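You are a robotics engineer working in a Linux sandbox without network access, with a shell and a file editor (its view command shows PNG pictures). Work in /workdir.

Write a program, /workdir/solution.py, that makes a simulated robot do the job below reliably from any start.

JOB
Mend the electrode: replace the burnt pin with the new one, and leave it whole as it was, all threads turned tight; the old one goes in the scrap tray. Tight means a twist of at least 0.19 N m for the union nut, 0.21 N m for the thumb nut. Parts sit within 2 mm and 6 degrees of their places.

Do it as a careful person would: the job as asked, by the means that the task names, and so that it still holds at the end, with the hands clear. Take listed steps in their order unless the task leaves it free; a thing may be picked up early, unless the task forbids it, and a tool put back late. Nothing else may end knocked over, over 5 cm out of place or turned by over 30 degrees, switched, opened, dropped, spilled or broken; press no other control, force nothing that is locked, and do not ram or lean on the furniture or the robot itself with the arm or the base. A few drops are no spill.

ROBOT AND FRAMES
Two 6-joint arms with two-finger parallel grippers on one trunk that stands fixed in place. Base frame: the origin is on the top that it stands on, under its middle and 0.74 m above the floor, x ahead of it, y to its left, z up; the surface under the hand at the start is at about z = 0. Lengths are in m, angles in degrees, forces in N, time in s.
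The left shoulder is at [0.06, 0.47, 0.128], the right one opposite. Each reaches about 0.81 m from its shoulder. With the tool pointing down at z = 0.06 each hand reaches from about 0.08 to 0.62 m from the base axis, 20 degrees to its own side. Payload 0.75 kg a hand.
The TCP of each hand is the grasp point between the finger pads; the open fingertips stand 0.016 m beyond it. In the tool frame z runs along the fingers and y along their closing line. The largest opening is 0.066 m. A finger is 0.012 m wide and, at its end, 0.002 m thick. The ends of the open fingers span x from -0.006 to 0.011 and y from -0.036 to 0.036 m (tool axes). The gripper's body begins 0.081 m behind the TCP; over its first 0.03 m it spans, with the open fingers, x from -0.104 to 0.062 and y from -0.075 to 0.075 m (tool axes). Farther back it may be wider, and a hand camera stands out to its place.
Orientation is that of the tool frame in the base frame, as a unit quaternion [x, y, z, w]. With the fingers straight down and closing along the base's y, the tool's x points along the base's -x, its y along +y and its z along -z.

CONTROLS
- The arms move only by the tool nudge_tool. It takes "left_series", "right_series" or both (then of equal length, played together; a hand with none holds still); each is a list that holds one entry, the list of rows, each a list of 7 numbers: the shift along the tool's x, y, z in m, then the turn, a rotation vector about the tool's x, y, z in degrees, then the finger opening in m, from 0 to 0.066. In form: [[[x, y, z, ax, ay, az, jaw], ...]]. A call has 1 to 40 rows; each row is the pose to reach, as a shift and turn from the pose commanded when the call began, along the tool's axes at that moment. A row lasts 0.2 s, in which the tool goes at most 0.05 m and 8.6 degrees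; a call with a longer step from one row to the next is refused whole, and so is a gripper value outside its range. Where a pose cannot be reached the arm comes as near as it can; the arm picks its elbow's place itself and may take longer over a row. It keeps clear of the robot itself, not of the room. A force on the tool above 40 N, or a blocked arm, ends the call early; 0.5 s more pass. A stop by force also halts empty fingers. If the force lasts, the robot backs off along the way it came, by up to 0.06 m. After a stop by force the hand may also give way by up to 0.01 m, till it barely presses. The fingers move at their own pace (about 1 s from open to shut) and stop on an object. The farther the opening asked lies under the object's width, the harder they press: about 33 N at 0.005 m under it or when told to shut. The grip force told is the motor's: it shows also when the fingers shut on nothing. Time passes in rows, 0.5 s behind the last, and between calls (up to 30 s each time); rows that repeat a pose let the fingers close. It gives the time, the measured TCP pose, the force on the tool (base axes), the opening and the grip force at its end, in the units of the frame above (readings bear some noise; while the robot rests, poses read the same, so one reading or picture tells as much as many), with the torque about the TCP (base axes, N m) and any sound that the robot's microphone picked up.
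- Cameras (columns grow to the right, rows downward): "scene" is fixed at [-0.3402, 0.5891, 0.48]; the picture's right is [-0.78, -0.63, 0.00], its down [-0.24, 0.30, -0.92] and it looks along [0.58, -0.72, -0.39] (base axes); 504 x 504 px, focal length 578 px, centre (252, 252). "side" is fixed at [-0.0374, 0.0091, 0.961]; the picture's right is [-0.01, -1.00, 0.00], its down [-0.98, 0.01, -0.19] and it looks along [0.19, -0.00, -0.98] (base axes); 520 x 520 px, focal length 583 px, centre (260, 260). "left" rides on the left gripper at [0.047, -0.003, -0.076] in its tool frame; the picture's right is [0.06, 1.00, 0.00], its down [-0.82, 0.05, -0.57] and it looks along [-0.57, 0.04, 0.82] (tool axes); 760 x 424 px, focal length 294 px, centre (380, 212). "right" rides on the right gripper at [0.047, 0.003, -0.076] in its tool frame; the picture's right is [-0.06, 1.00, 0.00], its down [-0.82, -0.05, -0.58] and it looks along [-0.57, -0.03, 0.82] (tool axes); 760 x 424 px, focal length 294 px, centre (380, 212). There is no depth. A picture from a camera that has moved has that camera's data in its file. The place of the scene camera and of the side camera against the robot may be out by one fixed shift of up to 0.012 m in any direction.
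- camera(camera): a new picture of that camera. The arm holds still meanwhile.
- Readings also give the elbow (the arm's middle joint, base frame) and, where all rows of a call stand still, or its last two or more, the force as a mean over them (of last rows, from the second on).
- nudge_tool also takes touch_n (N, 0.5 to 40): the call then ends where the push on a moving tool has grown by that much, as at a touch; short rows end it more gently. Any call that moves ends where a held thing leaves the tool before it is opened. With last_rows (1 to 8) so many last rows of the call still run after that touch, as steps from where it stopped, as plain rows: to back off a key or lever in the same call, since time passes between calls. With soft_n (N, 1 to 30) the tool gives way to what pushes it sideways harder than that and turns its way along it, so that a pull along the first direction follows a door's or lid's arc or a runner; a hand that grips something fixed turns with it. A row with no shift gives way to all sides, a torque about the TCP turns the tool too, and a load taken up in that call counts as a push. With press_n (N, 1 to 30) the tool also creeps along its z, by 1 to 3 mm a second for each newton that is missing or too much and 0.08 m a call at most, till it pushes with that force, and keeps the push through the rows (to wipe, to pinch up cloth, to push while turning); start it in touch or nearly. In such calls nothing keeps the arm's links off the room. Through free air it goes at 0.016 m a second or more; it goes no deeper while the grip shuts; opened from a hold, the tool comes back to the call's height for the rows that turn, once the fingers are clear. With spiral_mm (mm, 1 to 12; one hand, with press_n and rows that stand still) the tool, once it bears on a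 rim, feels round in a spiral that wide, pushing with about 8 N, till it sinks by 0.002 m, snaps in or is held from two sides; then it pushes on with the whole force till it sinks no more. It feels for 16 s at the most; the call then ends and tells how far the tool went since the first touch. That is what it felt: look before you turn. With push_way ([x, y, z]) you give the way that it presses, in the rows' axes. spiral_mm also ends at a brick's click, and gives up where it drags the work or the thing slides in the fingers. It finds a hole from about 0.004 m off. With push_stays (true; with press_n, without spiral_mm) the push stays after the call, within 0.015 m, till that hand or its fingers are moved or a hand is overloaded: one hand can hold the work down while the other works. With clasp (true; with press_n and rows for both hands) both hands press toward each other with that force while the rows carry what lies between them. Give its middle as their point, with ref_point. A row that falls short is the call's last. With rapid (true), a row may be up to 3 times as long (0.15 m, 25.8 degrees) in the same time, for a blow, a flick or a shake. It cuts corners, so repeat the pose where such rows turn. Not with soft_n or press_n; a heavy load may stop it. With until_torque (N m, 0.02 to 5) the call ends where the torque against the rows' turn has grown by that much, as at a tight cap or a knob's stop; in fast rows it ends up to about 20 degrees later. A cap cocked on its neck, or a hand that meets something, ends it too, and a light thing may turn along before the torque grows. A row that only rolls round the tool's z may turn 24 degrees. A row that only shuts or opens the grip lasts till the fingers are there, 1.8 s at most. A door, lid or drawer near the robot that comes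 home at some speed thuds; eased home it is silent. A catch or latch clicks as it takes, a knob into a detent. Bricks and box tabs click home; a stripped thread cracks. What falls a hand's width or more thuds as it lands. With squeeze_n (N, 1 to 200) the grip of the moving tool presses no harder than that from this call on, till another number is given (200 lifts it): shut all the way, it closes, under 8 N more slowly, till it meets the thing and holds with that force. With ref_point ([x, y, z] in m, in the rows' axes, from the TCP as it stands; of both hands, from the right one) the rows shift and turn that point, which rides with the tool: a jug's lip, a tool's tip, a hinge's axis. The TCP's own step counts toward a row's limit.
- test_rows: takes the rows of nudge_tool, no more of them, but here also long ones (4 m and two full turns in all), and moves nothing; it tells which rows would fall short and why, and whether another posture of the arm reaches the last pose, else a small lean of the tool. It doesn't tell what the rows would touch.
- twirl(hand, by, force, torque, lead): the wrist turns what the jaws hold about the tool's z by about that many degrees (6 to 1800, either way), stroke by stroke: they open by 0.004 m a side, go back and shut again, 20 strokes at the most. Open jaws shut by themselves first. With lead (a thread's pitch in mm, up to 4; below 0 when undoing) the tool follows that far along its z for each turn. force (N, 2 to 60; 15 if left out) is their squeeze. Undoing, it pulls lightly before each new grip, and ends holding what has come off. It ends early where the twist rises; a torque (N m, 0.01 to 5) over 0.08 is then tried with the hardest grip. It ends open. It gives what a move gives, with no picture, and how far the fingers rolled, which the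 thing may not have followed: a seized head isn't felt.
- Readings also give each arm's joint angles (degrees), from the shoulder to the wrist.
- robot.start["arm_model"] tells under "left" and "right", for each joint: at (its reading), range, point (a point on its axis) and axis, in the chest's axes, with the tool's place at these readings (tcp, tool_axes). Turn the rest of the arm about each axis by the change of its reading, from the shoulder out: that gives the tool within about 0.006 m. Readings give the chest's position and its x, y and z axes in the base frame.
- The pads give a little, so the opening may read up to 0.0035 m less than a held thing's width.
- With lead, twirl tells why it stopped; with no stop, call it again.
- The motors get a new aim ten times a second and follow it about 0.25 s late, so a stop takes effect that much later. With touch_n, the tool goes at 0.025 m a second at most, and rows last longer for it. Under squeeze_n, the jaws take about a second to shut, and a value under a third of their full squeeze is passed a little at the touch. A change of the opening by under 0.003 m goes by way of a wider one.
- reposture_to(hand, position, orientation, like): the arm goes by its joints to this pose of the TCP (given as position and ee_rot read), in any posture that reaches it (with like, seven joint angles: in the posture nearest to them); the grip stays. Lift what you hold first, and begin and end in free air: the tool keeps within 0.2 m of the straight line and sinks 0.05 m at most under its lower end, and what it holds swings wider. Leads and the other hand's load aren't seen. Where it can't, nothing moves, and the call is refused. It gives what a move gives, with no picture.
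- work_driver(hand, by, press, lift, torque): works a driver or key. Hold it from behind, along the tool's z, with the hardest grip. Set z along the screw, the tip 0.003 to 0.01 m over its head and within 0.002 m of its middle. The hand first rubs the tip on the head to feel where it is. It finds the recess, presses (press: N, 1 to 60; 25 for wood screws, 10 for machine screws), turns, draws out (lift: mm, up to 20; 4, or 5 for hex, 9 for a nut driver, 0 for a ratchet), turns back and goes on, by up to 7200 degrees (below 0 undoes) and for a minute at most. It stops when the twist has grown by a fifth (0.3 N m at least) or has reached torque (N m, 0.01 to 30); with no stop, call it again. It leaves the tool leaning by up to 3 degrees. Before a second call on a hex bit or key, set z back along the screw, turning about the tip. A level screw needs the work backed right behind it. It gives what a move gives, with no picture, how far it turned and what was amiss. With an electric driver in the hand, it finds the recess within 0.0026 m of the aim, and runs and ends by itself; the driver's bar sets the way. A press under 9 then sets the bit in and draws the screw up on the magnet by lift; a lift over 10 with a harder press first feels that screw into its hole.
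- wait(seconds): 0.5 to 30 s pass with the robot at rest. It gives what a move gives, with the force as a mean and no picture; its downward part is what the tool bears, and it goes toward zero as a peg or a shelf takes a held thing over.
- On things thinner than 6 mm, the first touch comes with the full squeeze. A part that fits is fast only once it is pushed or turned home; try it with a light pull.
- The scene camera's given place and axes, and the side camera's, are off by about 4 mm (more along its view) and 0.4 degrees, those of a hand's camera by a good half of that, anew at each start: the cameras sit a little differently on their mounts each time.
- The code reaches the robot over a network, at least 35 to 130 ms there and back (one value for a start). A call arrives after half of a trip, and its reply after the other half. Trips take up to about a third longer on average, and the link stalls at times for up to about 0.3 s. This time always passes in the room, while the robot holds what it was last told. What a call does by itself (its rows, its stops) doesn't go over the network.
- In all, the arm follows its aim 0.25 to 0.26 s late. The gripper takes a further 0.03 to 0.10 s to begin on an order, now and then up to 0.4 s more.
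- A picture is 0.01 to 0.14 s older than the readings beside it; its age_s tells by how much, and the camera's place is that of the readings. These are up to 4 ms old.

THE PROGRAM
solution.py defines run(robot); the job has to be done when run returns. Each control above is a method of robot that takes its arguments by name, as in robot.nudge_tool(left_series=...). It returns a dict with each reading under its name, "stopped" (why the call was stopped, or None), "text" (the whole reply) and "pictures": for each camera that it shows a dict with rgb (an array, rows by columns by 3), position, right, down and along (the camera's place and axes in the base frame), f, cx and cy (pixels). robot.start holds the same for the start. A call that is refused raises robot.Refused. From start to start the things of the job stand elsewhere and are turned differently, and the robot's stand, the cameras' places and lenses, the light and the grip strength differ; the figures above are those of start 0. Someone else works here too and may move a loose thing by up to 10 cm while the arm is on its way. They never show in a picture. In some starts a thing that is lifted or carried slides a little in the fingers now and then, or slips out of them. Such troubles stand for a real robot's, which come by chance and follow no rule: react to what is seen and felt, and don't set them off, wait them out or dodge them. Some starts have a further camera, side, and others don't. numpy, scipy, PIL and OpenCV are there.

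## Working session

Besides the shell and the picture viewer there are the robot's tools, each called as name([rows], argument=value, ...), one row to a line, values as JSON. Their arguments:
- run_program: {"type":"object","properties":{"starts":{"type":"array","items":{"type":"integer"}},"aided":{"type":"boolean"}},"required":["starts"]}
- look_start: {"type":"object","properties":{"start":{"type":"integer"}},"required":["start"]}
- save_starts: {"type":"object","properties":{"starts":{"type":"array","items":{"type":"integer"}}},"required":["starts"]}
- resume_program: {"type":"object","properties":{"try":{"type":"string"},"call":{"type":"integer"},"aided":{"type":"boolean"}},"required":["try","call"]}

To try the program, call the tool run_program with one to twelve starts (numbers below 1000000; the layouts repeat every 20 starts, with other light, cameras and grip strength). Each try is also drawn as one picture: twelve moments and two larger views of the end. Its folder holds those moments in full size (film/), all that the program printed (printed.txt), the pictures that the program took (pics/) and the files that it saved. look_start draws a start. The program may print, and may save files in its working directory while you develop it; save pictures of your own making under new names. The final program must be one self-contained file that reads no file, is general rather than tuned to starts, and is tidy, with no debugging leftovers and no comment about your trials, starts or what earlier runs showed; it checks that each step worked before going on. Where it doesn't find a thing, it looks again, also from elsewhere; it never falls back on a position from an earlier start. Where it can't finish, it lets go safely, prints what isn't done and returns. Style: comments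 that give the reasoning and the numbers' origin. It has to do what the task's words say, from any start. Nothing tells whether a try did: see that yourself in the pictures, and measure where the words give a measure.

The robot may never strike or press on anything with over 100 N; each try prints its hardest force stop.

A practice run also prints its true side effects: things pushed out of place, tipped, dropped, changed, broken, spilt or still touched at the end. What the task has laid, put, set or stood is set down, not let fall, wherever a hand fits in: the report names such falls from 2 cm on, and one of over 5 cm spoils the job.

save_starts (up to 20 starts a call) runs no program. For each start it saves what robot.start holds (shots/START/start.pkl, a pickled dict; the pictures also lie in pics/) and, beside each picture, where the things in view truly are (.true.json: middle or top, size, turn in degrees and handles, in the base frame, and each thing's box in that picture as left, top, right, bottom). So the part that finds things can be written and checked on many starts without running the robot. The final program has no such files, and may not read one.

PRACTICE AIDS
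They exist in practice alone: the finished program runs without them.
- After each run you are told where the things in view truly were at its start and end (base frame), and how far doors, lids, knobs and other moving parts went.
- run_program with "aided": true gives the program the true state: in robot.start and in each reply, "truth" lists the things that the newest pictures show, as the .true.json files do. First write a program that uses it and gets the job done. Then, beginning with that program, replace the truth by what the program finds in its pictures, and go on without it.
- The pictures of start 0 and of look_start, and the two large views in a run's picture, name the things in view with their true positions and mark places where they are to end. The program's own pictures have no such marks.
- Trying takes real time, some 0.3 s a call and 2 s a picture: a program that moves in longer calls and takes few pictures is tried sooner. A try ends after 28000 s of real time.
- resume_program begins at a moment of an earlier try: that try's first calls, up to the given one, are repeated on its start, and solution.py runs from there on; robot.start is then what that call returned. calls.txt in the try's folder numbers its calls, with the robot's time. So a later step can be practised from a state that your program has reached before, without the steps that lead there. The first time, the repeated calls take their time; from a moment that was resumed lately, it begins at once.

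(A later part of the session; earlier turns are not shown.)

View /tmp/m_side0.png

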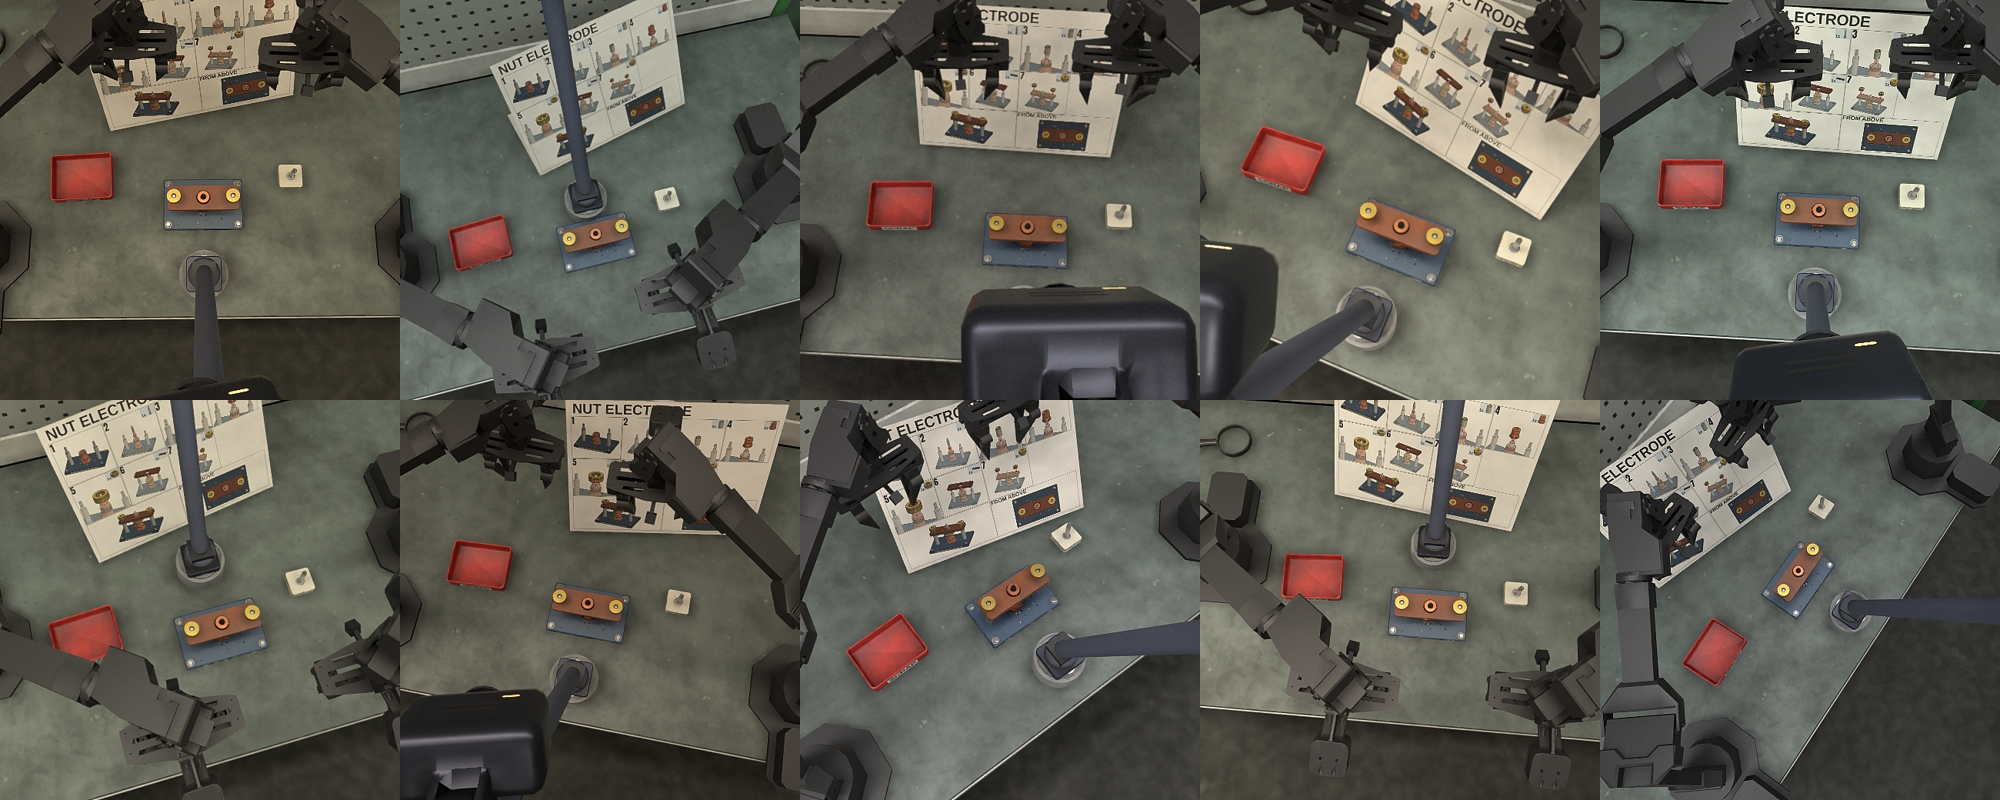

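View /tmp/m_scene0.png

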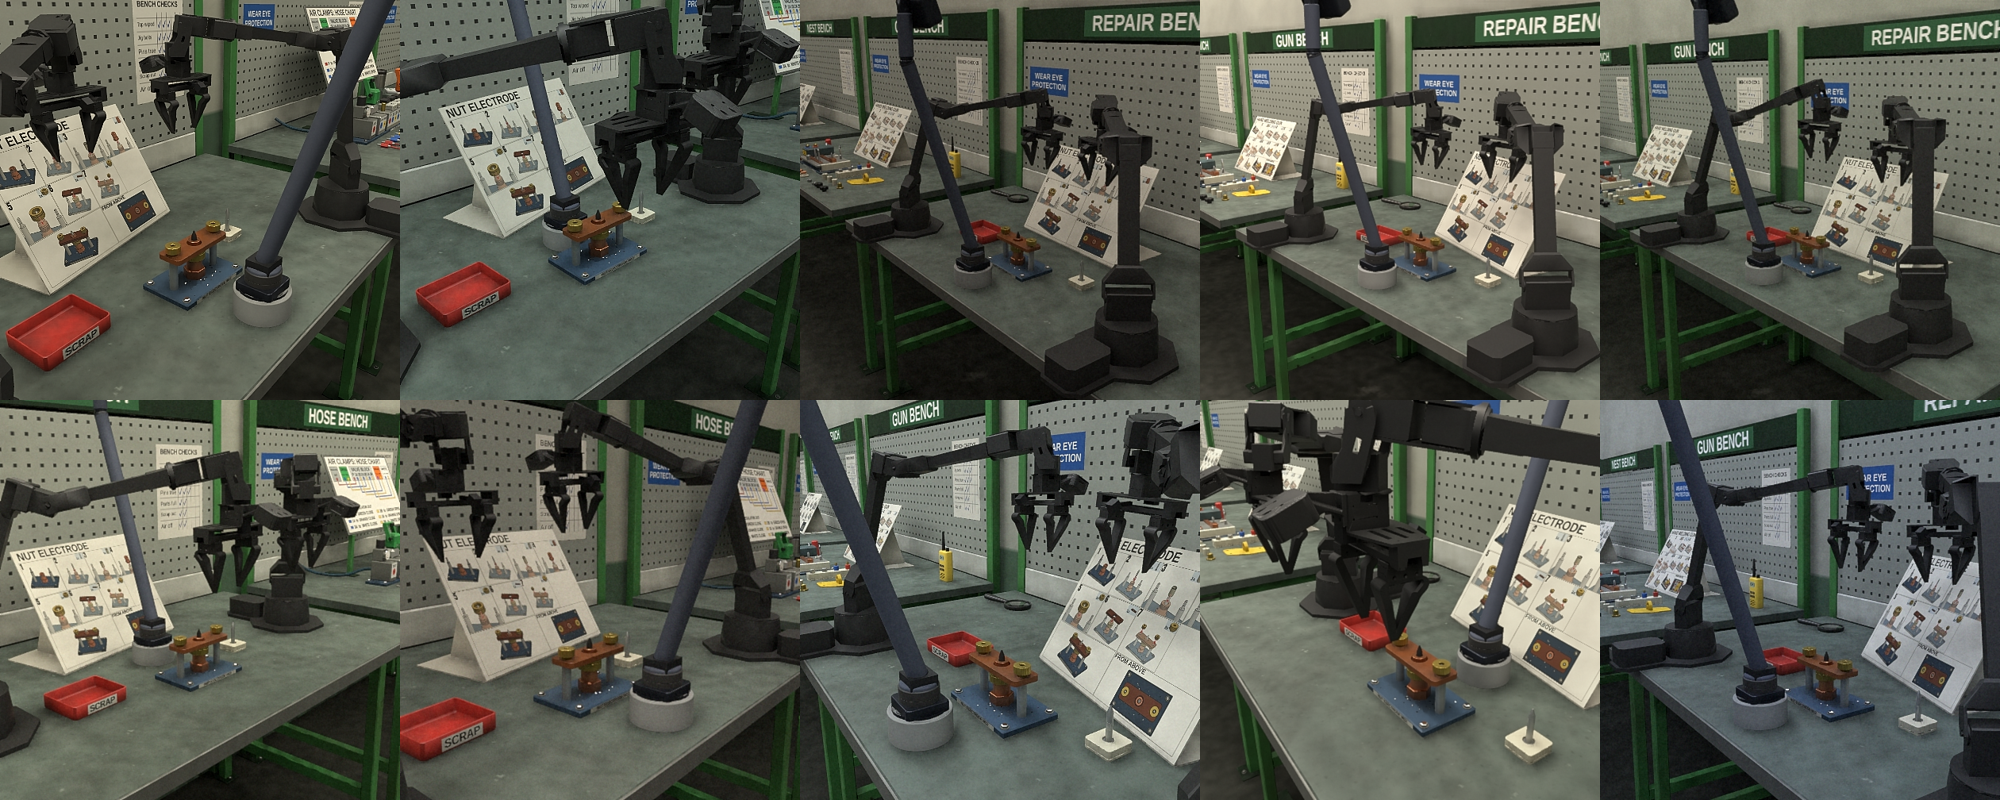

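View /tmp/m_side1.png

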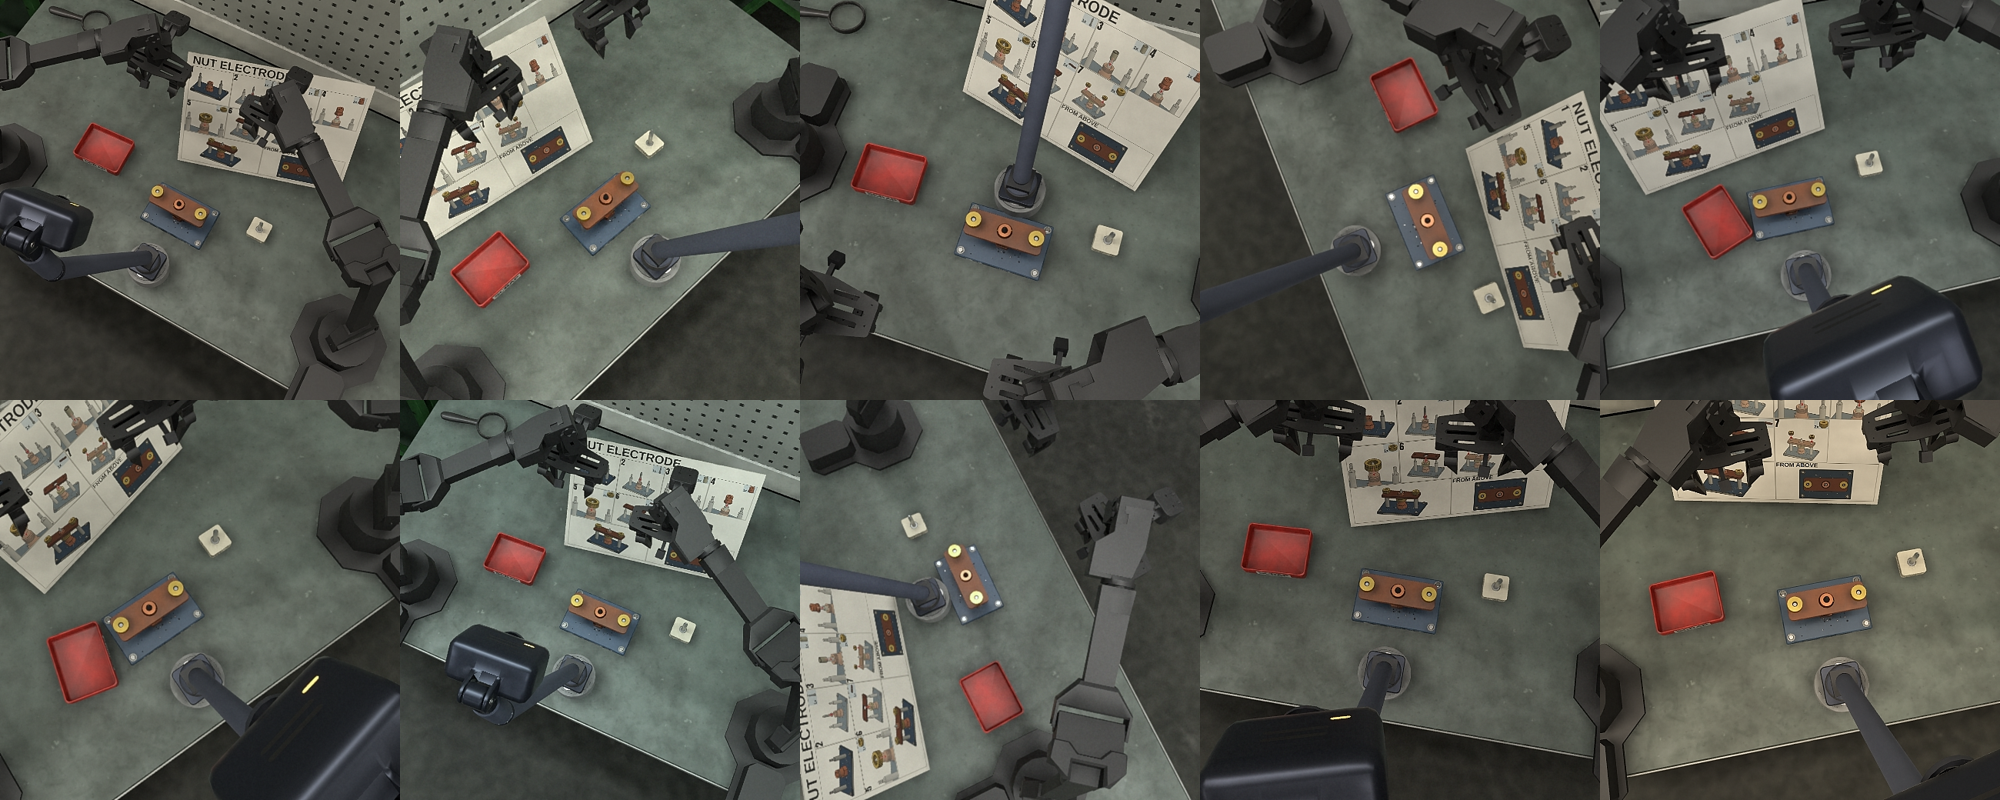

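View /tmp/m_scene1.png

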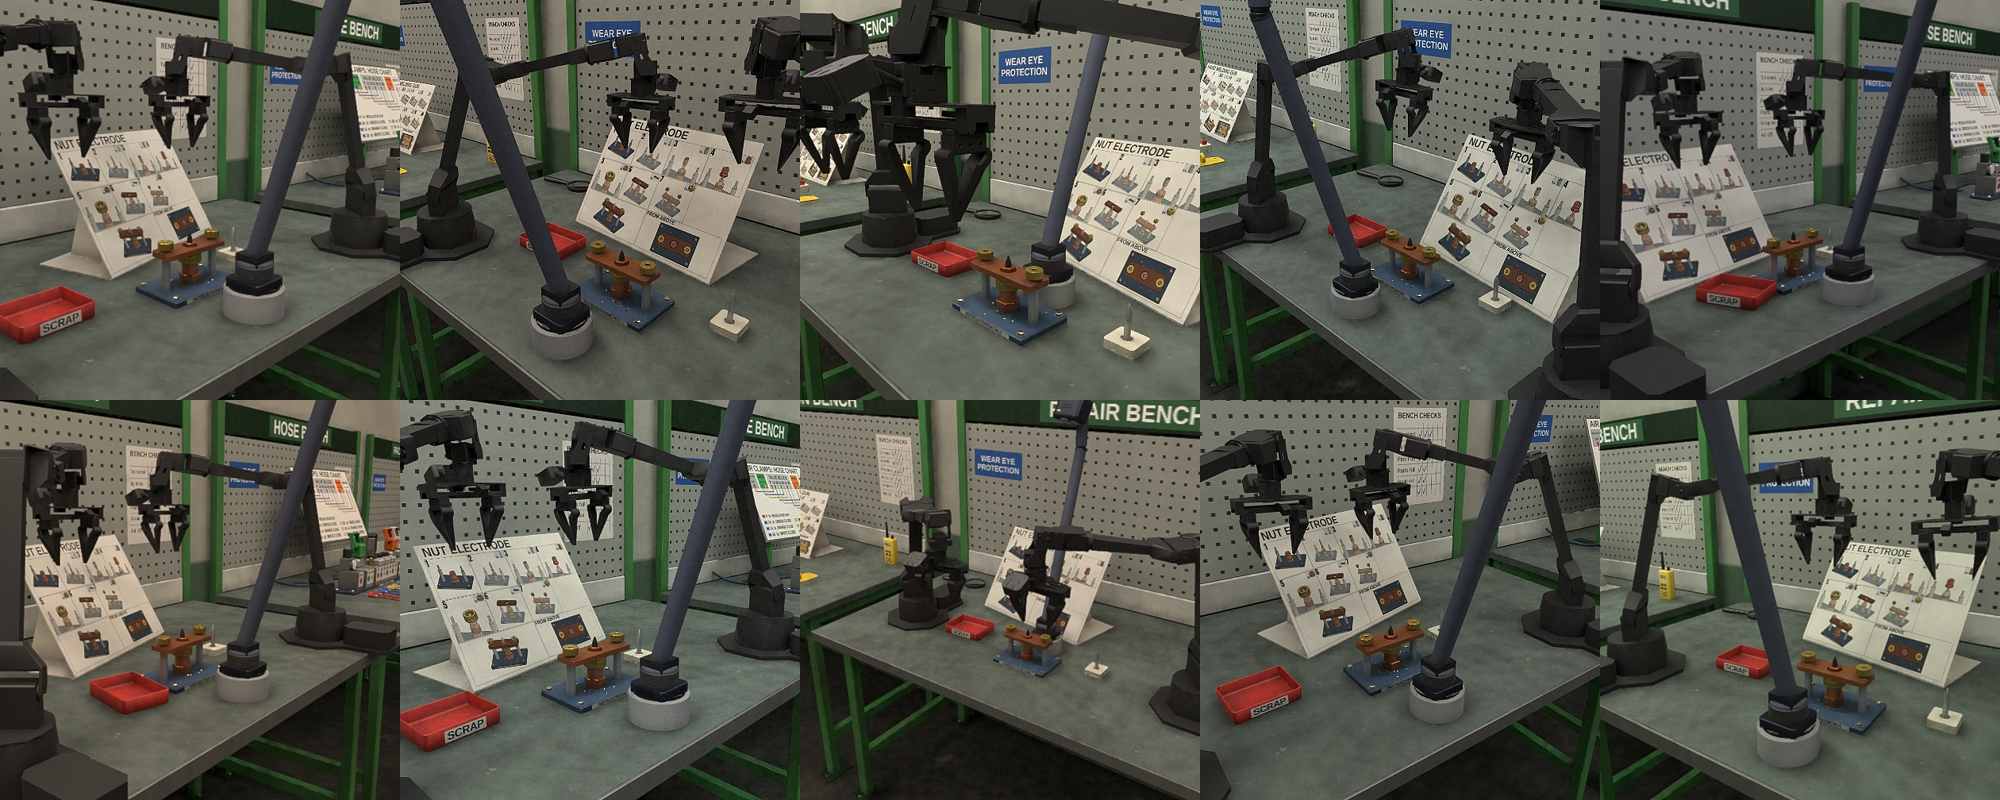

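```bash
cd /workdir; python3 -c "
from PIL import Image
im=Image.open('shots/7/pics/000_scene.png').crop((130,150,504,480)).resize((1496,1320),Image.LANCZOS); im.save('/tmp/a.png')
im=Image.open('shots/18/pics/000_scene.png').crop((40,120,400,400)).resize((1440,1120),Image.LANCZOS); im.save('/tmp/b.png')
"
```

```text
(no output)
```

View /tmp/a.png

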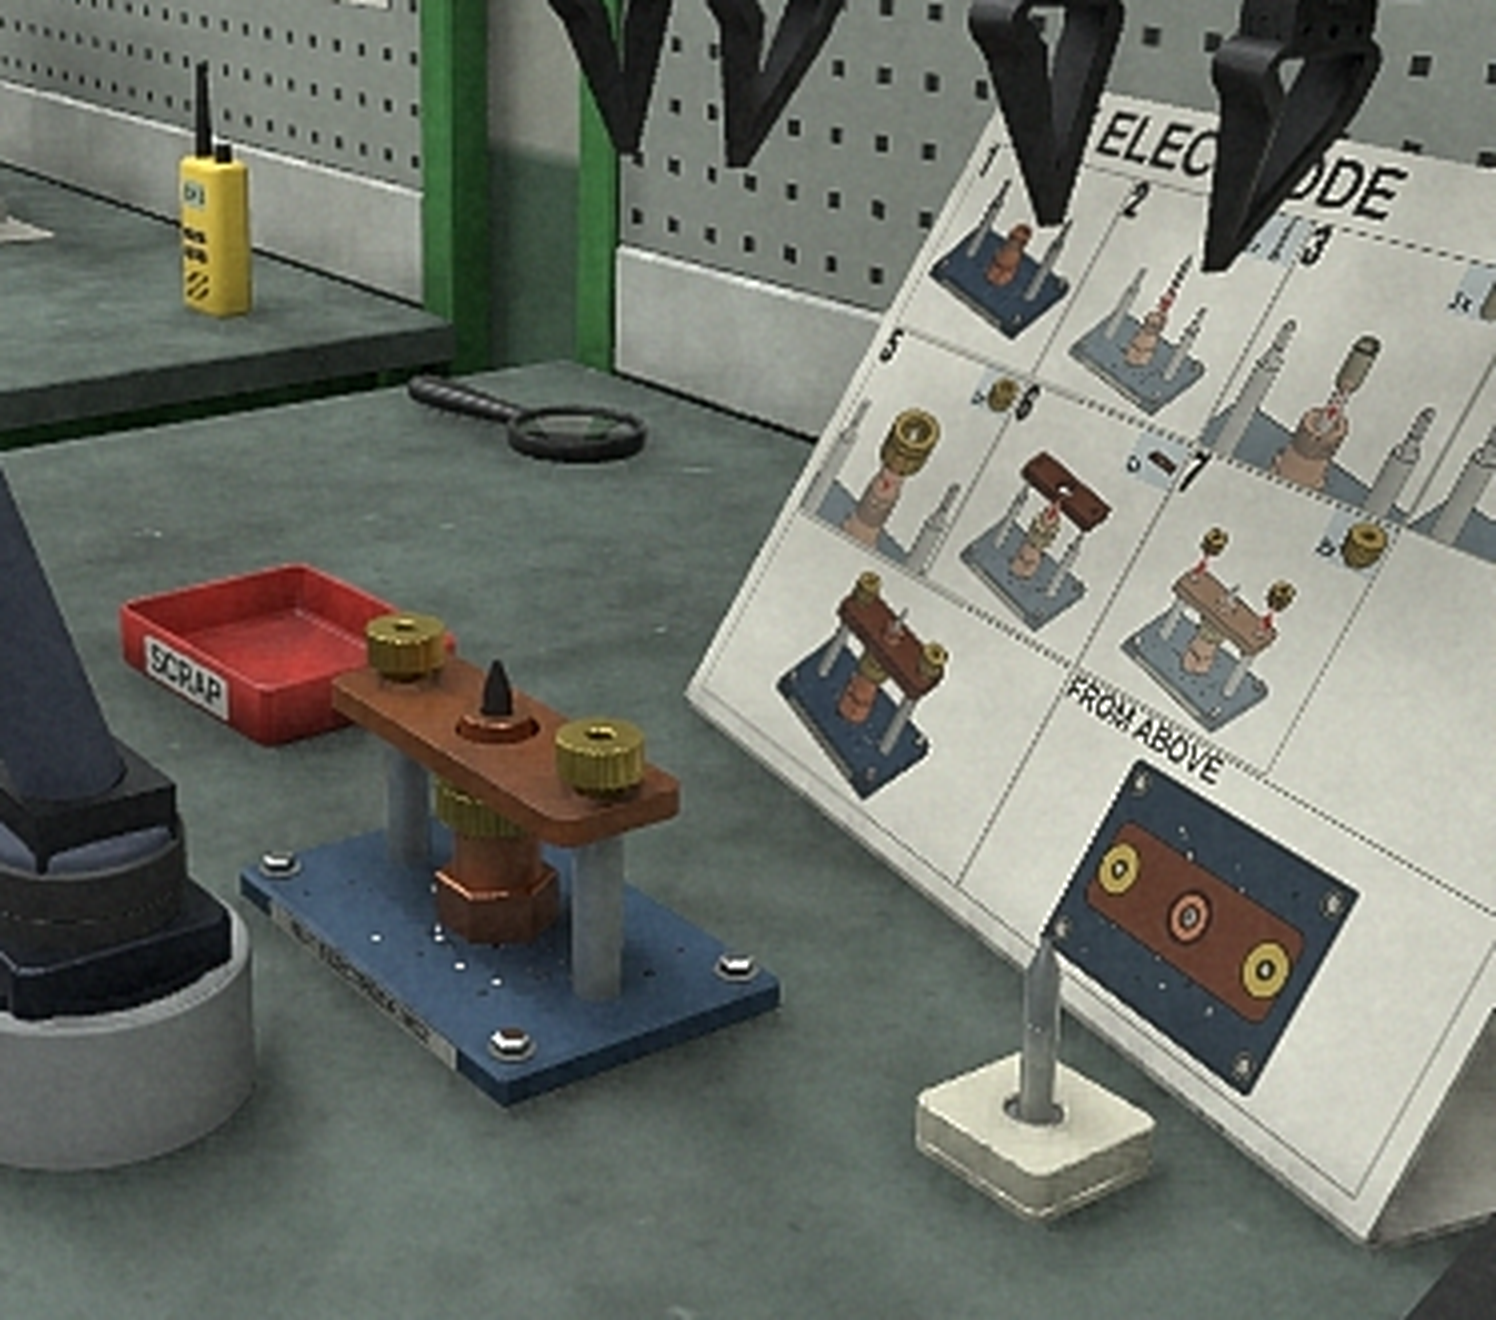

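```bash
mkdir -p /workdir/dev; cd /workdir/dev; cat > base0.py <<'EOF'
import numpy as np, json, pickle, time
from scipy.spatial.transform import Rotation as Rot
import cv2
np.set_printoptions(precision=4, suppress=True, linewidth=200)
def down(yaw=0.0):
    # tool z down; tool x along base -x at yaw 0
    return Rot.from_euler('z', yaw, degrees=True).as_matrix() @ np.diag([-1.,1.,-1.])
class Bot:
    def __init__(s, robot):
        s.r=robot; s.last=robot.start; s.jaw={h:robot.start[h+'_opening'] for h in('left','right')}
        s.log=[]; s.n=0
    def pose(s,h):
        return np.array(s.last[h+'_position']), Rot.from_quat(s.last[h+'_ee_rot']).as_matrix()
    def call(s,name,**k):
        t=time.time()
        r=getattr(s.r,name)(**k); s.n+=1
        if 'left_position' in r: s.last=r
        s.log.append((name,k,{a:b for a,b in r.items() if a!='pictures'}))
        return r
    def rel(s,h,dp,dR=None,jaw=None,step=0.03,ang=8,hold=0,**k):
        p,R=s.pose(h)
        if jaw is not None: s.jaw[h]=jaw
        d=R.T@np.array(dp,float)
        w=np.zeros(3) if dR is None else R.T@np.degrees(Rot.from_matrix(dR).as_rotvec())
        n=max(1,int(np.ceil(max(np.linalg.norm(d)/step,np.linalg.norm(w)/ang))))
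        rows=[[*(d*i/n),*(w*i/n),s.jaw[h]] for i in range(1,n+1)]
        rows+=[rows[-1]]*hold
        rows=[[float(x) for x in r] for r in rows]
        return s.call('nudge_tool',**{h+'_series':[rows]},**k)
    def to(s,h,pos,R=None,it=1,**k):
        for i in range(it):
            p,R0=s.pose(h)
            r=s.rel(h,np.array(pos)-p,None if R is None else R@R0.T,**k)
            s.show(h,pos,R)
        return r
    def show(s,h,pos=None,R=None):
        p,R0=s.pose(h); L=s.last
        e='' if pos is None else f' err {(p-pos)*1000}'
        if R is not None: e+=f' rot {np.degrees(Rot.from_matrix(R0@R.T).as_rotvec()).round(1)}'
        print(s.n,L['clock'],h,p,e,'F',L[h+'_force'],'T',L[h+'_wrist_torque'],'o',L[h+'_opening'],L[h+'_grip_force'],'q',L[h+'_joint angles'],L['stopped'])
    def pic(s,c):
        r=s.call('camera',camera=c); return r['pictures'][c]
    def save(s):
        pickle.dump(s.log,open('log.pkl','wb'))
EOF
cat > e1.py <<'EOF'
def run(robot):
    b=Bot(robot)
    print(robot.start.keys()); print(robot.start.get('truth'))
    r=b.to('left',[0.2,0.33,0.28],down(0))
    print(r['text']); print(r.keys(), r['pictures'].keys())
    r=b.to('right',[0.15,-0.058,0.2],down(0),it=3)
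    r=b.call('camera',camera='right'); print(r['text']); print(r.keys()); print(r.get('truth'))
    b.pic('side'); b.pic('scene')
    r=b.to('right',[0.15,-0.058,0.14],down(0),it=3)
    b.pic('right')
    r=b.to('right',[0.15,0.0,0.15],down(0),it=3)
    b.pic('right')
    r=b.to('right',[0.15,0.0,0.15],down(45),it=2)
    b.pic('right')
    r=b.to('right',[0.15,0.0,0.15],down(90),it=2)
    b.pic('right')
    r=b.to('right',[0.15,0.0,0.15],down(0),it=1)
    r=b.to('right',[0.15,0.0,0.15],down(-90),it=2)
    b.pic('right')
    r=b.to('right',[0.15,0.0,0.15],down(-180),it=2)
    b.pic('right')
    b.save()
EOF
cat base0.py e1.py > ../solution.py
```

```text
(no output)
```

run_program(starts=[0], aided=true)

```text
start 0: the program ran to its end; ended at 27 s after 28 calls; force stops 0; side effects: none; picture: runs/002_start0/film.png
truly, at the start (base frame, m): new pin middle [0.21, -0.19, 0.037], turned -90.0 degrees; copper electrode face middle [0.15, 0.0, 0.074], turned -90.0 degrees; spatter guard middle [0.15, 0.0, 0.077], turned -90.0 degrees; union nut middle [0.15, 0.0, 0.061], turned -90.0 degrees; thumb nut middle [0.15, 0.058, 0.091], turned -90.0 degrees; thumb nut middle [0.15, -0.058, 0.091], turned -90.0 degrees; burnt pin middle [0.15, 0.0, 0.073], turned -90.0 degrees; scrap tray top [0.21, 0.26, 0.004], turned -87.0 degrees; leaflet middle [0.455, 0.018, 0.133], turned -79.0 degrees; scrap tray middle [0.21, 0.26, 0.014], turned -87.0 degrees
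truly, at the end (base frame, m): new pin middle [0.21, -0.19, 0.037], turned -90.0 degrees; copper electrode face middle [0.15, 0.0, 0.074], turned -90.0 degrees; spatter guard middle [0.15, 0.0, 0.077], turned -90.0 degrees; union nut middle [0.15, 0.0, 0.061], turned -90.0 degrees; thumb nut middle [0.15, 0.058, 0.091], turned -90.0 degrees; thumb nut middle [0.15, -0.058, 0.091], turned -90.0 degrees; burnt pin middle [0.15, 0.0, 0.073], turned -90.0 degrees; scrap tray top [0.21, 0.26, 0.004], turned -87.0 degrees; scrap tray middle [0.21, 0.26, 0.014], turned -87.0 degrees; leaflet middle [0.455, 0.018, 0.133], turned -79.0 degrees
F [0.5, 2.2, 4.5] T [0.04, 0.01, -0.06] o 0.066 0.1 q [77.6, 13.8, 0.0, 88.8, 0.3, 77.2, 77.4] None
10 9.0 right [ 0.1501 -0.0589  0.1374]  err [ 0.1 -0.9 -2.6] rot [-0.7  0.2  0.1] F [-2.4, -5.9, 0.8] T [0.28, 0.06, 0.0] o 0.066 0.0 q [77.6, 14.1, 0.0, 88.9, 0.1, 77.7, 77.4] None
12 10.5 right [ 0.1517 -0.0014  0.1465]  err [ 1.7 -1.4 -3.5] rot [-0.6  0.  -0.3] F [-0.3, -2.9, 0.9] T [-0.18, 0.16, 0.0] o 0.066 0.0 q [79.0, 25.1, 0.0, 70.4, -0.1, 85.1, 79.4] None
13 11.3 right [ 0.1509 -0.0002  0.1459]  err [ 0.9 -0.2 -4.1] rot [-0.2 -0.2 -0.3] F [-1.9, -8.4, -3.7] T [-0.13, -0.07, 0.01] o 0.066 0.0 q [79.1, 25.1, 0.0, 70.4, -0.2, 84.8, 79.4] None
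14 12.2 right [ 0.1508 -0.0001  0.1488]  err [ 0.8 -0.1 -1.2] rot [-0.2 -0.1 -0.3] F [-1.7, -10.7, -5.8] T [0.25, -0.14, 0.0] o 0.066 0.2 q [79.1, 25.1, 0.0, 69.9, -0.1, 85.3, 79.4] None
16 14.2 right [0.1489 0.001  0.1491]  err [-1.1  1.  -0.9] rot [-0.1  0.3  0.5] F [-0.2, -2.7, -3.2] T [0.26, 0.03, -0.02] o 0.066 0.1 q [79.2, 25.0, 0.0, 69.9, 0.2, 85.3, 33.7] None
17 15.0 right [0.1491 0.0007 0.1493]  err [-0.9  0.7 -0.7] rot [-0.2  0.3  0.5] F [0.6, 7.1, -1.6] T [0.2, 0.08, -0.04] o 0.066 0.1 q [79.2, 25.0, 0.0, 69.9, 0.2, 85.4, 33.6] None
19 16.9 right [ 0.1506 -0.0003  0.1484]  err [ 0.6 -0.3 -1.6] rot [-0.  -0.3 -0.6] F [2.5, 9.2, -2.5] T [0.26, 0.01, -0.04] o 0.066 0.1 q [79.2, 24.7, 0.0, 70.5, -0.3, 84.8, -10.1] None
20 17.7 right [ 0.1505 -0.0005  0.1486]  err [ 0.5 -0.5 -1.4] rot [-0.1 -0.2  0.2] F [3.2, 8.6, -2.3] T [0.24, -0.16, -0.03] o 0.066 0.1 q [79.2, 24.7, 0.0, 70.5, -0.3, 84.9, -11.0] None
22 20.8 right [ 0.1483 -0.0011  0.15  ]  err [-1.7 -1.1  0. ] rot [-0.2  0.3  0.3] F [1.6, 10.2, -1.9] T [-0.22, 0.16, -0.01] o 0.066 0.1 q [79.2, 24.6, 0.0, 70.4, 0.3, 85.2, 78.7] None
23 23.8 right [0.1503 0.0005 0.1511]  err [0.3 0.5 1.1] rot [0.3 0.  0.2] F [-0.2, 0.3, -5.0] T [0.24, -0.16, 0.02] o 0.066 0.1 q [79.1, 24.6, 0.0, 70.3, 0.1, 84.8, 168.9] None
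24 24.6 right [ 0.1507 -0.0001  0.1515]  err [ 0.7 -0.1  1.5] rot [ 0.2 -0.2 -0.3] F [0.1, -0.3, -3.1] T [0.18, 0.04, 0.0] o 0.066 0.0 q [79.1, 24.5, 0.0, 70.2, 0.0, 85.0, 169.3] None
26 25.8 right [ 0.1513 -0.0002  0.1518]  err [ 1.3 -0.2  1.8] rot [ 0.1 -0.3 84.7] F [-0.2, 3.6, -1.8] T [-0.18, -0.02, 0.14] o 0.066 0.1 q [79.0, 24.5, 0.0, 70.2, -0.1, 85.1, 174.2] None
27 26.7 right [ 0.1521 -0.001   0.1523]  err [ 2.1 -1.   2.3] rot [ 0.4  0.1 84.5] F [-0.5, 0.2, -2.0] T [-0.23, -0.07, 0.09] o 0.066 0.0 q [78.8, 24.5, 0.0, 70.1, 0.3, 85.3, 174.2] None
```

```bash
cd /workdir; ls -R runs/002_start0 | head -60; cut -c1-1500 runs/002_start0/printed.txt | head -70; cat runs/002_start0/calls.txt | head -5 | cut -c1-300
```

```text
runs/002_start0:
calls.txt
film
film.png
log.pkl
pics
printed.txt
solution.py

runs/002_start0/film:
00_0s.png
01_5s.png
02_5s.png
03_6s.png
04_6s.png
05_12s.png
06_12s.png
07_18s.png
08_18s.png
09_24s.png
10_24s.png
11_27s.png

runs/002_start0/pics:
000_left.json
000_left.png
000_right.json
000_right.png
000_scene.json
000_scene.png
000_side.json
000_side.png
006_right.json
006_right.png
007_side.json
007_side.png
008_scene.json
008_scene.png
012_right.json
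012_right.png
017_right.json
017_right.png
020_right.json
020_right.png
024_right.json
024_right.png
029_right.json
029_right.png
032_right.json
032_right.png
dict_keys(['stopped', 'text', 'clock', 'left_position', 'left_ee_rot', 'left_force', 'left_wrist_torque', 'left_opening', 'left_grip_force', 'left_joint angles', 'left_elbow', 'right_position', 'right_ee_rot', 'right_force', 'right_wrist_torque', 'right_opening', 'right_grip_force', 'right_joint angles', 'right_elbow', 'chest position', 'chest axes', 'truth', 'pictures', 'arm_model'])
[{'name': 'new pin', 'centre': [0.21, -0.19, 0.037], 'size': [0.016, 0.016, 0.066], 'yaw': -90.0, 'tilt': 0, 'foot_top_z': [0.004, 0.07]}, {'name': 'copper electrode face', 'centre': [0.15, 0.0, 0.074], 'size': [0.03, 0.03, 0.028], 'yaw': -90.0, 'tilt': 0, 'foot_top_z': [0.06, 0.088]}, {'name': 'spatter guard', 'centre': [0.15, 0.0, 0.077], 'size': [0.144, 0.05, 0.01], 'yaw': -90.0, 'tilt': 0, 'foot_top_z': [0.072, 0.082]}, {'name': 'union nut', 'centre': [0.15, 0.0, 0.061], 'size': [0.042, 0.042, 0.018], 'yaw': -90.0, 'tilt': 0, 'foot_top_z': [0.052, 0.07]}, {'name': 'thumb nut', 'centre': [0.15, 0.058, 0.091], 'size': [0.028, 0.028, 0.018], 'yaw': -90.0, 'tilt': 0, 'foot_top_z': [0.082, 0.1]}, {'name': 'thumb nut', 'centre': [0.15, -0.058, 0.091], 'size': [0.028, 0.028, 0.018], 'yaw': -90.0, 'tilt': 0, 'foot_top_z': [0.082, 0.1]}, {'name': 'burnt pin', 'centre': [0.15, 0.0, 0.073], 'size': [0.016, 0.016, 0.066], 'yaw': -90.0, 'tilt': 0, 'foot_top_z': [0.04, 0.106]}, {'name': 'scrap tray', 'top': [0.21, 0.26, 0.004], 'size': [0.124, 0.094], 'yaw': -87.0}, {'name': 'leaflet', 'centre': [0.455, 0.018, 0.133], 'size': [0.42, 0.193, 0.265], 'yaw': -79.0, 'tilt': 0, 'foot_top_z': [0.0, 0.265]}, {'name': 'scrap tray', 'centre': [0.21, 0.26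, 0.014], 'size': [0.13, 0.1, 0.028], 'yaw': -87.0, 'tilt': 0, 'foot_top_z': [0.0, 0.028]}]
1 2.4 left [0.1993 0.3296 0.2814]  err [-0.7 -0.4  1.4] rot [-0.5 -0.3  0. ] F [4.1, -5.3, 4.7] T [-0.16, -0.28, 0.02] o 0.066 0.0 q [45.2, -29.8, 0.0, 107.6, 0.0, 101.6, 45.2] None
clock: 2.4
left_position: [0.1993, 0.3296, 0.2814]
left_ee_rot: [0.0, 1.0, -0.004, 0.003]
left_force: [4.1, -5.3, 4.7]
left_wrist_torque: [-0.16, -0.28, 0.02]
left_opening: 0.066
left_grip_force: 0.0
left_joint angles: [45.2, -29.8, 0.0, 107.6, 0.0, 101.6, 45.2]
left_elbow: [-0.0089, 0.539, 0.418]
right_position: [0.3122, -0.1638, 0.2556]
right_ee_rot: [-0.003, 1.0, -0.006, -0.006]
right_force: [-1.8, -2.4, -2.1]
right_wrist_torque: [0.25, -0.07, 0.03]
right_opening: 0.066
right_grip_force: 0.0
right_joint angles: [50.5, 8.4, 0.0, 74.1, 0.1, 98.5, 50.2]
right_elbow: [0.1249, -0.3911, 0.416]
left joints allow a turn about the tool's z of: [220.0, -130.0]
chest position: [-0.0002, -0.0001, 0.1281]
chest axes: [[1.0, 0.0, 0.0], [0.0, 1.0, 0.0], [0.0, 0.0, 1.0]]
dict_keys(['stopped', 'text', 'clock', 'left_position', 'left_ee_rot', 'left_force', 'left_wrist_torque', 'left_opening', 'left_grip_force', 'left_joint angles', 'left_elbow', 'right_position', 'right_ee_rot', 'right_force', 'right_wrist_torque', 'right_opening', 'right_grip_force', 'right_joint angles', 'right_elbow', "left joints allow a turn about the tool's z of", 'chest position', 'chest axes', 'truth', 'pictures']) dict_keys([])
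2 4.4 right [ 0.1492 -0.0623  0.2006]  err [-0.8 -4.3  0.6] rot [-0.5 -0.5  0. ] F [-1.8, -11.1, -3.2] T [-0.23, 0.18, 0.04] o 0.066 0.1 q [77.9, 11.7, 0.0, 80.2, -0.5, 88.6, 77.8] None
3 5.2 right [ 0.1499 -0.0576  0.1994]  err [-0.1  0.4 -0.6] rot [-0.1 -0.1  0. ] F [-3.6, -13.2, -5.4] T [-0.26, -0.08, -0.02] o 0.066 0.1 q [77.8, 12.4, 0.0, 79.4, -0.1, 88.3, 77.7] None
4 6.0 right [ 0.15   -0.0571  0.1996]  err [ 0.   0.9 -0.4] rot [ 0.  -0.1  0. ] F [-4.0, -12.6, -4.8] T [-0.23, -0.03, -0.01] o 0.066 0.1 q [77.8, 12.4, 0.0, 79.3, -0.1, 88.3, 77.7] None
taken
dict_keys(['stopped', 'text', 'taken', 'truth', 'pictures'])
[{'name': 'new pin', 'centre': [0.21, -0.19, 0.037], 'size': [0.016, 0.016, 0.066], 'yaw': -90.0, 'tilt': 0, 'foot_top_z': [0.004, 0.07]}, {'name': 'copper electrode face', 'centre': [0.15, 0.0, 0.074], 'size': [0.03, 0.03, 0.028], 'yaw': -90.0, 'tilt': 0, 'foot_top_z': [0.06, 0.088]}, {'name': 'spatter guard', 'centre': [0.15, 0.0, 0.077], 'size': [0.144, 0.05, 0.01], 'yaw': -90.0, 'tilt': 0, 'foot_top_z': [0.072, 0.082]}, {'name': 'union nut', 'centre': [0.15, 0.0, 0.061], 'size': [0.042, 0.042, 0.018], 'yaw': -90.0, 'tilt': 0, 'foot_top_z': [0.052, 0.07]}, {'name': 'thumb nut', 'centre': [0.15, 0.058, 0.091], 'size': [0.028, 0.028, 0.018], 'yaw': -90.0, 'tilt': 0, 'foot_top_z': [0.082, 0.1]}, {'name': 'thumb nut', 'centre': [0.15, -0.058, 0.091], 'size': [0.028, 0.028, 0.018], 'yaw': -90.0, 'tilt': 0, 'foot_top_z': [0.082, 0.1]}, {'name': 'burnt pin', 'centre': [0.15, 0.0, 0.073], 'size': [0.016, 0.016, 0.066], 'yaw': -90.0, 'tilt': 0, 'foot_top_z': [0.04, 0.106]}, {'name': 'scrap tray', 'top': [0.21, 0.26, 0.004], 'size': [0.124, 0.094], 'yaw': -87.0}, {'name': 'scrap tray', 'centre': [0.21, 0.26, 0.014], 'size': [0.13, 0.1, 0.028], 'yaw': -87.0, 'tilt':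 0, 'foot_top_z': [0.0, 0.028]}, {'name': 'leaflet', 'centre': [0.455, 0.018, 0.133], 'size': [0.42, 0.193, 0.265], 'yaw': -79.0, 'tilt': 0, 'foot_top_z': [0.0, 0.265]}]
8 7.4 right [ 0.1497 -0.0537  0.1456]  err [-0.3  4.3  5.6] rot [1.1 0.  0. ] F [-0.6, 1.1, 5.0] T [-0.2, -0.07, -0.01] o 0.066 0.2 q [77.7, 13.6, 0.0, 88.0, 0.3, 77.4, 77.6] None
9 8.2 right [ 0.1499 -0.0567  0.1398]  err [-0.1  1.3 -0.2] rot [0.2 0.2 0.1] F [0.5, 2.2, 4.5] T [0.04, 0.01, -0.06] o 0.066 0.1 q [77.6, 13.8, 0.0, 88.8, 0.3, 77.2, 77.4] None
10 9.0 right [ 0.1501 -0.0589  0.1374]  err [ 0.1 -0.9 -2.6] rot [-0.7  0.2  0.1] F [-2.4, -5.9, 0.8] T [0.28, 0.06, 0.0] o 0.066 0.0 q [77.6, 14.1, 0.0, 88.9, 0.1, 77.7, 77.4] None
12 10.5 right [ 0.1517 -0.0014  0.1465]  err [ 1.7 -1.4 -3.5] rot [-0.6  0.  -0.3] F [-0.3, -2.9, 0.9] T [-0.18, 0.16, 0.0] o 0.066 0.0 q [79.0, 25.1, 0.0, 70.4, -0.1, 85.1, 79.4] None
13 11.3 right [ 0.1509 -0.0002  0.1459]  err [ 0.9 -0.2 -4.1] rot [-0.2 -0.2 -0.3] F [-1.9, -8.4, -3.7] T [-0.13, -0.07, 0.01] o 0.066 0.0 q [79.1, 25.1, 0.0, 70.4, -0.2, 84.8, 79.4] None
14 12.2 right [ 0.1508 -0.0001  0.1488]  err [ 0.8 -0.1 -1.2] rot [-0.2 -0.1 -0.3] F [-1.7, -10.7, -5.8] T [0.25, -0.14, 0.0] o 0.066 0.2 q [79.1, 25.1, 0.0, 69.9, -0.1, 85.3, 79.4] None
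16 14.2 right [0.1489 0.001  0.1491]  err [-1.1  1.  -0.9] rot [-0.1  0.3  0.5] F [-0.2, -2.7, -3.2] T [0.26, 0.03, -0.02] o 0.066 0.1 q [79.2, 25.0, 0.0, 69.9, 0.2, 85.3, 33.7] None
17 15.0 right [0.1491 0.0007 0.1493]  err [-0.9  0.7 -0.7] rot [-0.2  0.3  0.5] F [0.6, 7.1, -1.6] T [0.2, 0.08, -0.04] o 0.066 0.1 q [79.2, 25.0, 0.0, 69.9, 0.2, 85.4, 33.6] None
19 16.9 right [ 0.1506 -0.0003  0.1484]  err [ 0.6 -0.3 -1.6] rot [-0.  -0.3 -0.6] F [2.5, 9.2, -2.5] T [0.26, 0.01, -0.04] o 0.066 0.1 q [79.2, 24.7, 0.0, 70.5, -0.3, 84.8, -10.1] None
20 17.7 right [ 0.1505 -0.0005  0.1486]  err [ 0.5 -0.5 -1.4] rot [-0.1 -0.2  0.2] F [3.2, 8.6, -2.3] T [0.24, -0.16, -0.03] o 0.066 0.1 q [79.2, 24.7, 0.0, 70.5, -0.3, 84.9, -11.0] None
22 20.8 right [ 0.1483 -0.0011  0.15  ]  err [-1.7 -1.1  0. ] rot [-0.2  0.3  0.3] F [1.6, 10.2, -1.9] T [-0.22, 0.16, -0.01] o 0.066 0.1 q [79.2, 24.6, 0.0, 70.4, 0.3, 85.2, 78.7] None
23 23.8 right [0.1503 0.0005 0.1511]  err [0.3 0.5 1.1] rot [0.3 0.  0.2] F [-0.2, 0.3, -5.0] T [0.24, -0.16, 0.02] o 0.066 0.1 q [79.1, 24.6, 0.0, 70.3, 0.1, 84.8, 168.9] None
24 24.6 right [ 0.1507 -0.0001  0.1515]  err [ 0.7 -0.1  1.5] rot [ 0.2 -0.2 -0.3] F [0.1, -0.3, -3.1] T [0.18, 0.04, 0.0] o 0.066 0.0 q [79.1, 24.5, 0.0, 70.2, 0.0, 85.0, 169.3] None
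26 25.8 right [ 0.1513 -0.0002  0.1518]  err [ 1.3 -0.2  1.8] rot [ 0.1 -0.3 84.7] F [-0.2, 3.6, -1.8] T [-0.18, -0.02, 0.14] o 0.066 0.1 q [79.0, 24.5, 0.0, 70.2, -0.1, 85.1, 174.2] None
27 26.7 right [ 0.1521 -0.001   0.1523]  err [ 2.1 -1.   2.3] rot [ 0.4  0.1 84.5] F [-0.5, 0.2, -2.0] T [-0.23, -0.07, 0.09] o 0.066 0.0 q [78.8, 24.5, 0.0, 70.1, 0.3, 85.3, 174.2] None
1 2.4 s nudge_tool
2 4.4 s nudge_tool
3 5.2 s nudge_tool
4 6.0 s nudge_tool
5 6.2 s camera
```

View /workdir/runs/002_start0/film.png

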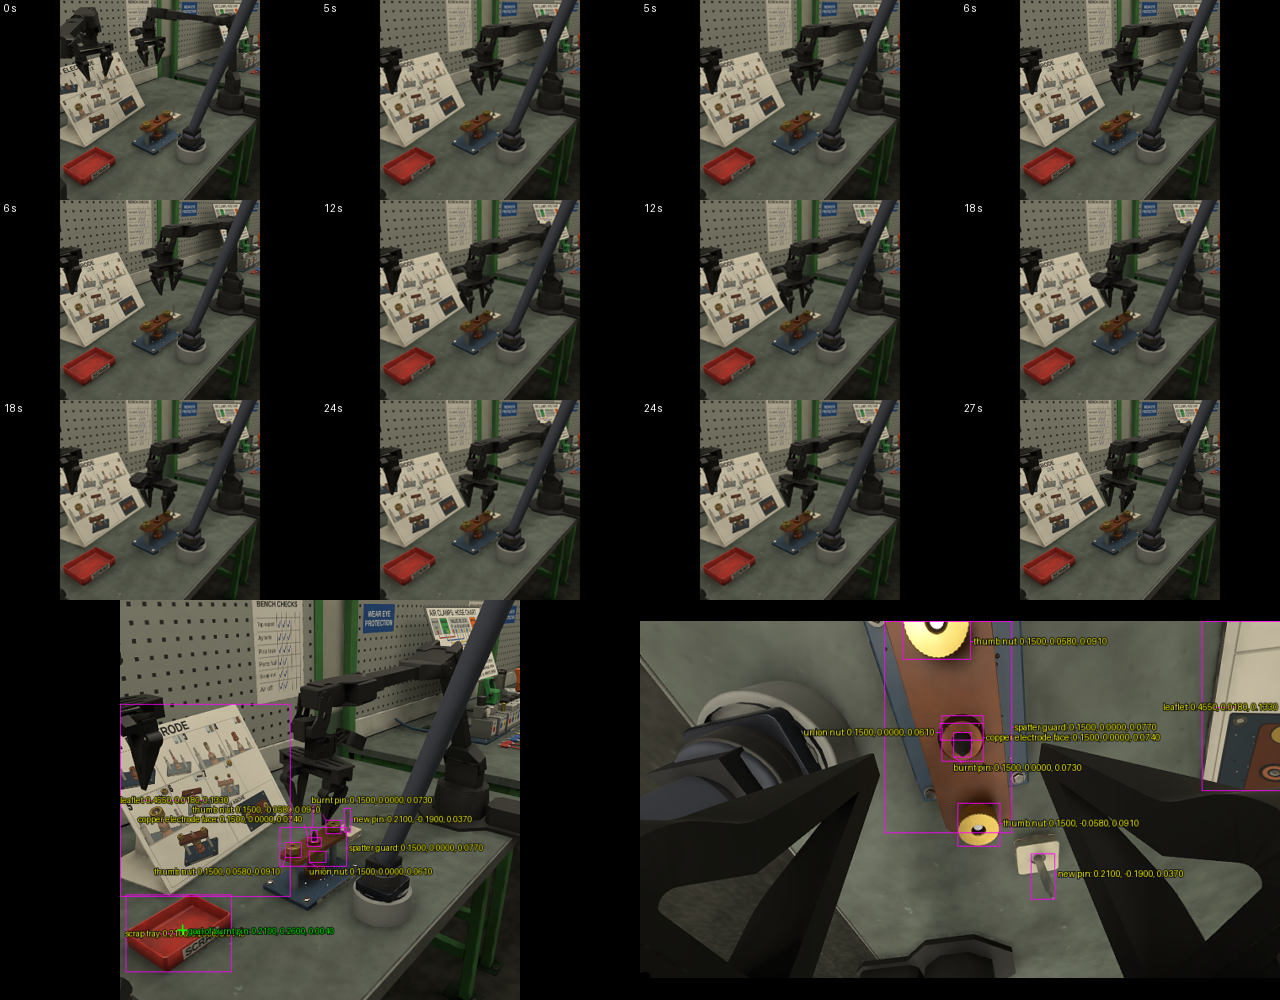

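```bash
cd /workdir; cat > dev/mont.py <<'EOF'
import sys
from PIL import Image, ImageDraw
def mont(files,out,cols=2,scale=1.0,crop=None):
    ims=[Image.open(f).convert('RGB') for f in files]
    if crop: ims=[i.crop(crop) for i in ims]
    ims=[i.resize((int(i.width*scale),int(i.height*scale)),Image.LANCZOS) for i in ims]
    w=max(i.width for i in ims); h=max(i.height for i in ims)
    M=Image.new('RGB',(w*cols,h*((len(ims)+cols-1)//cols)))
    d=ImageDraw.Draw(M)
    for k,i in enumerate(ims):
        M.paste(i,((k%cols)*w,(k//cols)*h)); d.text(((k%cols)*w+3,(k//cols)*h+3),'/'.join(files[k].split('/')[-3:]).replace('pics/',''),fill=(255,255,0))
    M.save(out)
if __name__=='__main__':
    a=sys.argv[1:]; cols=int(a[0]); sc=float(a[1]); crop=None; a=a[2:]
    if ',' in a[0]: crop=tuple(int(x) for x in a[0].split(',')); a=a[1:]
    mont(a,'/tmp/m.png',cols,sc,crop)
EOF
python3 dev/mont.py 2 1.2 runs/002_start0/pics/0{06,12,17,20,24,29}_right.png
```

```text
(no output)
```

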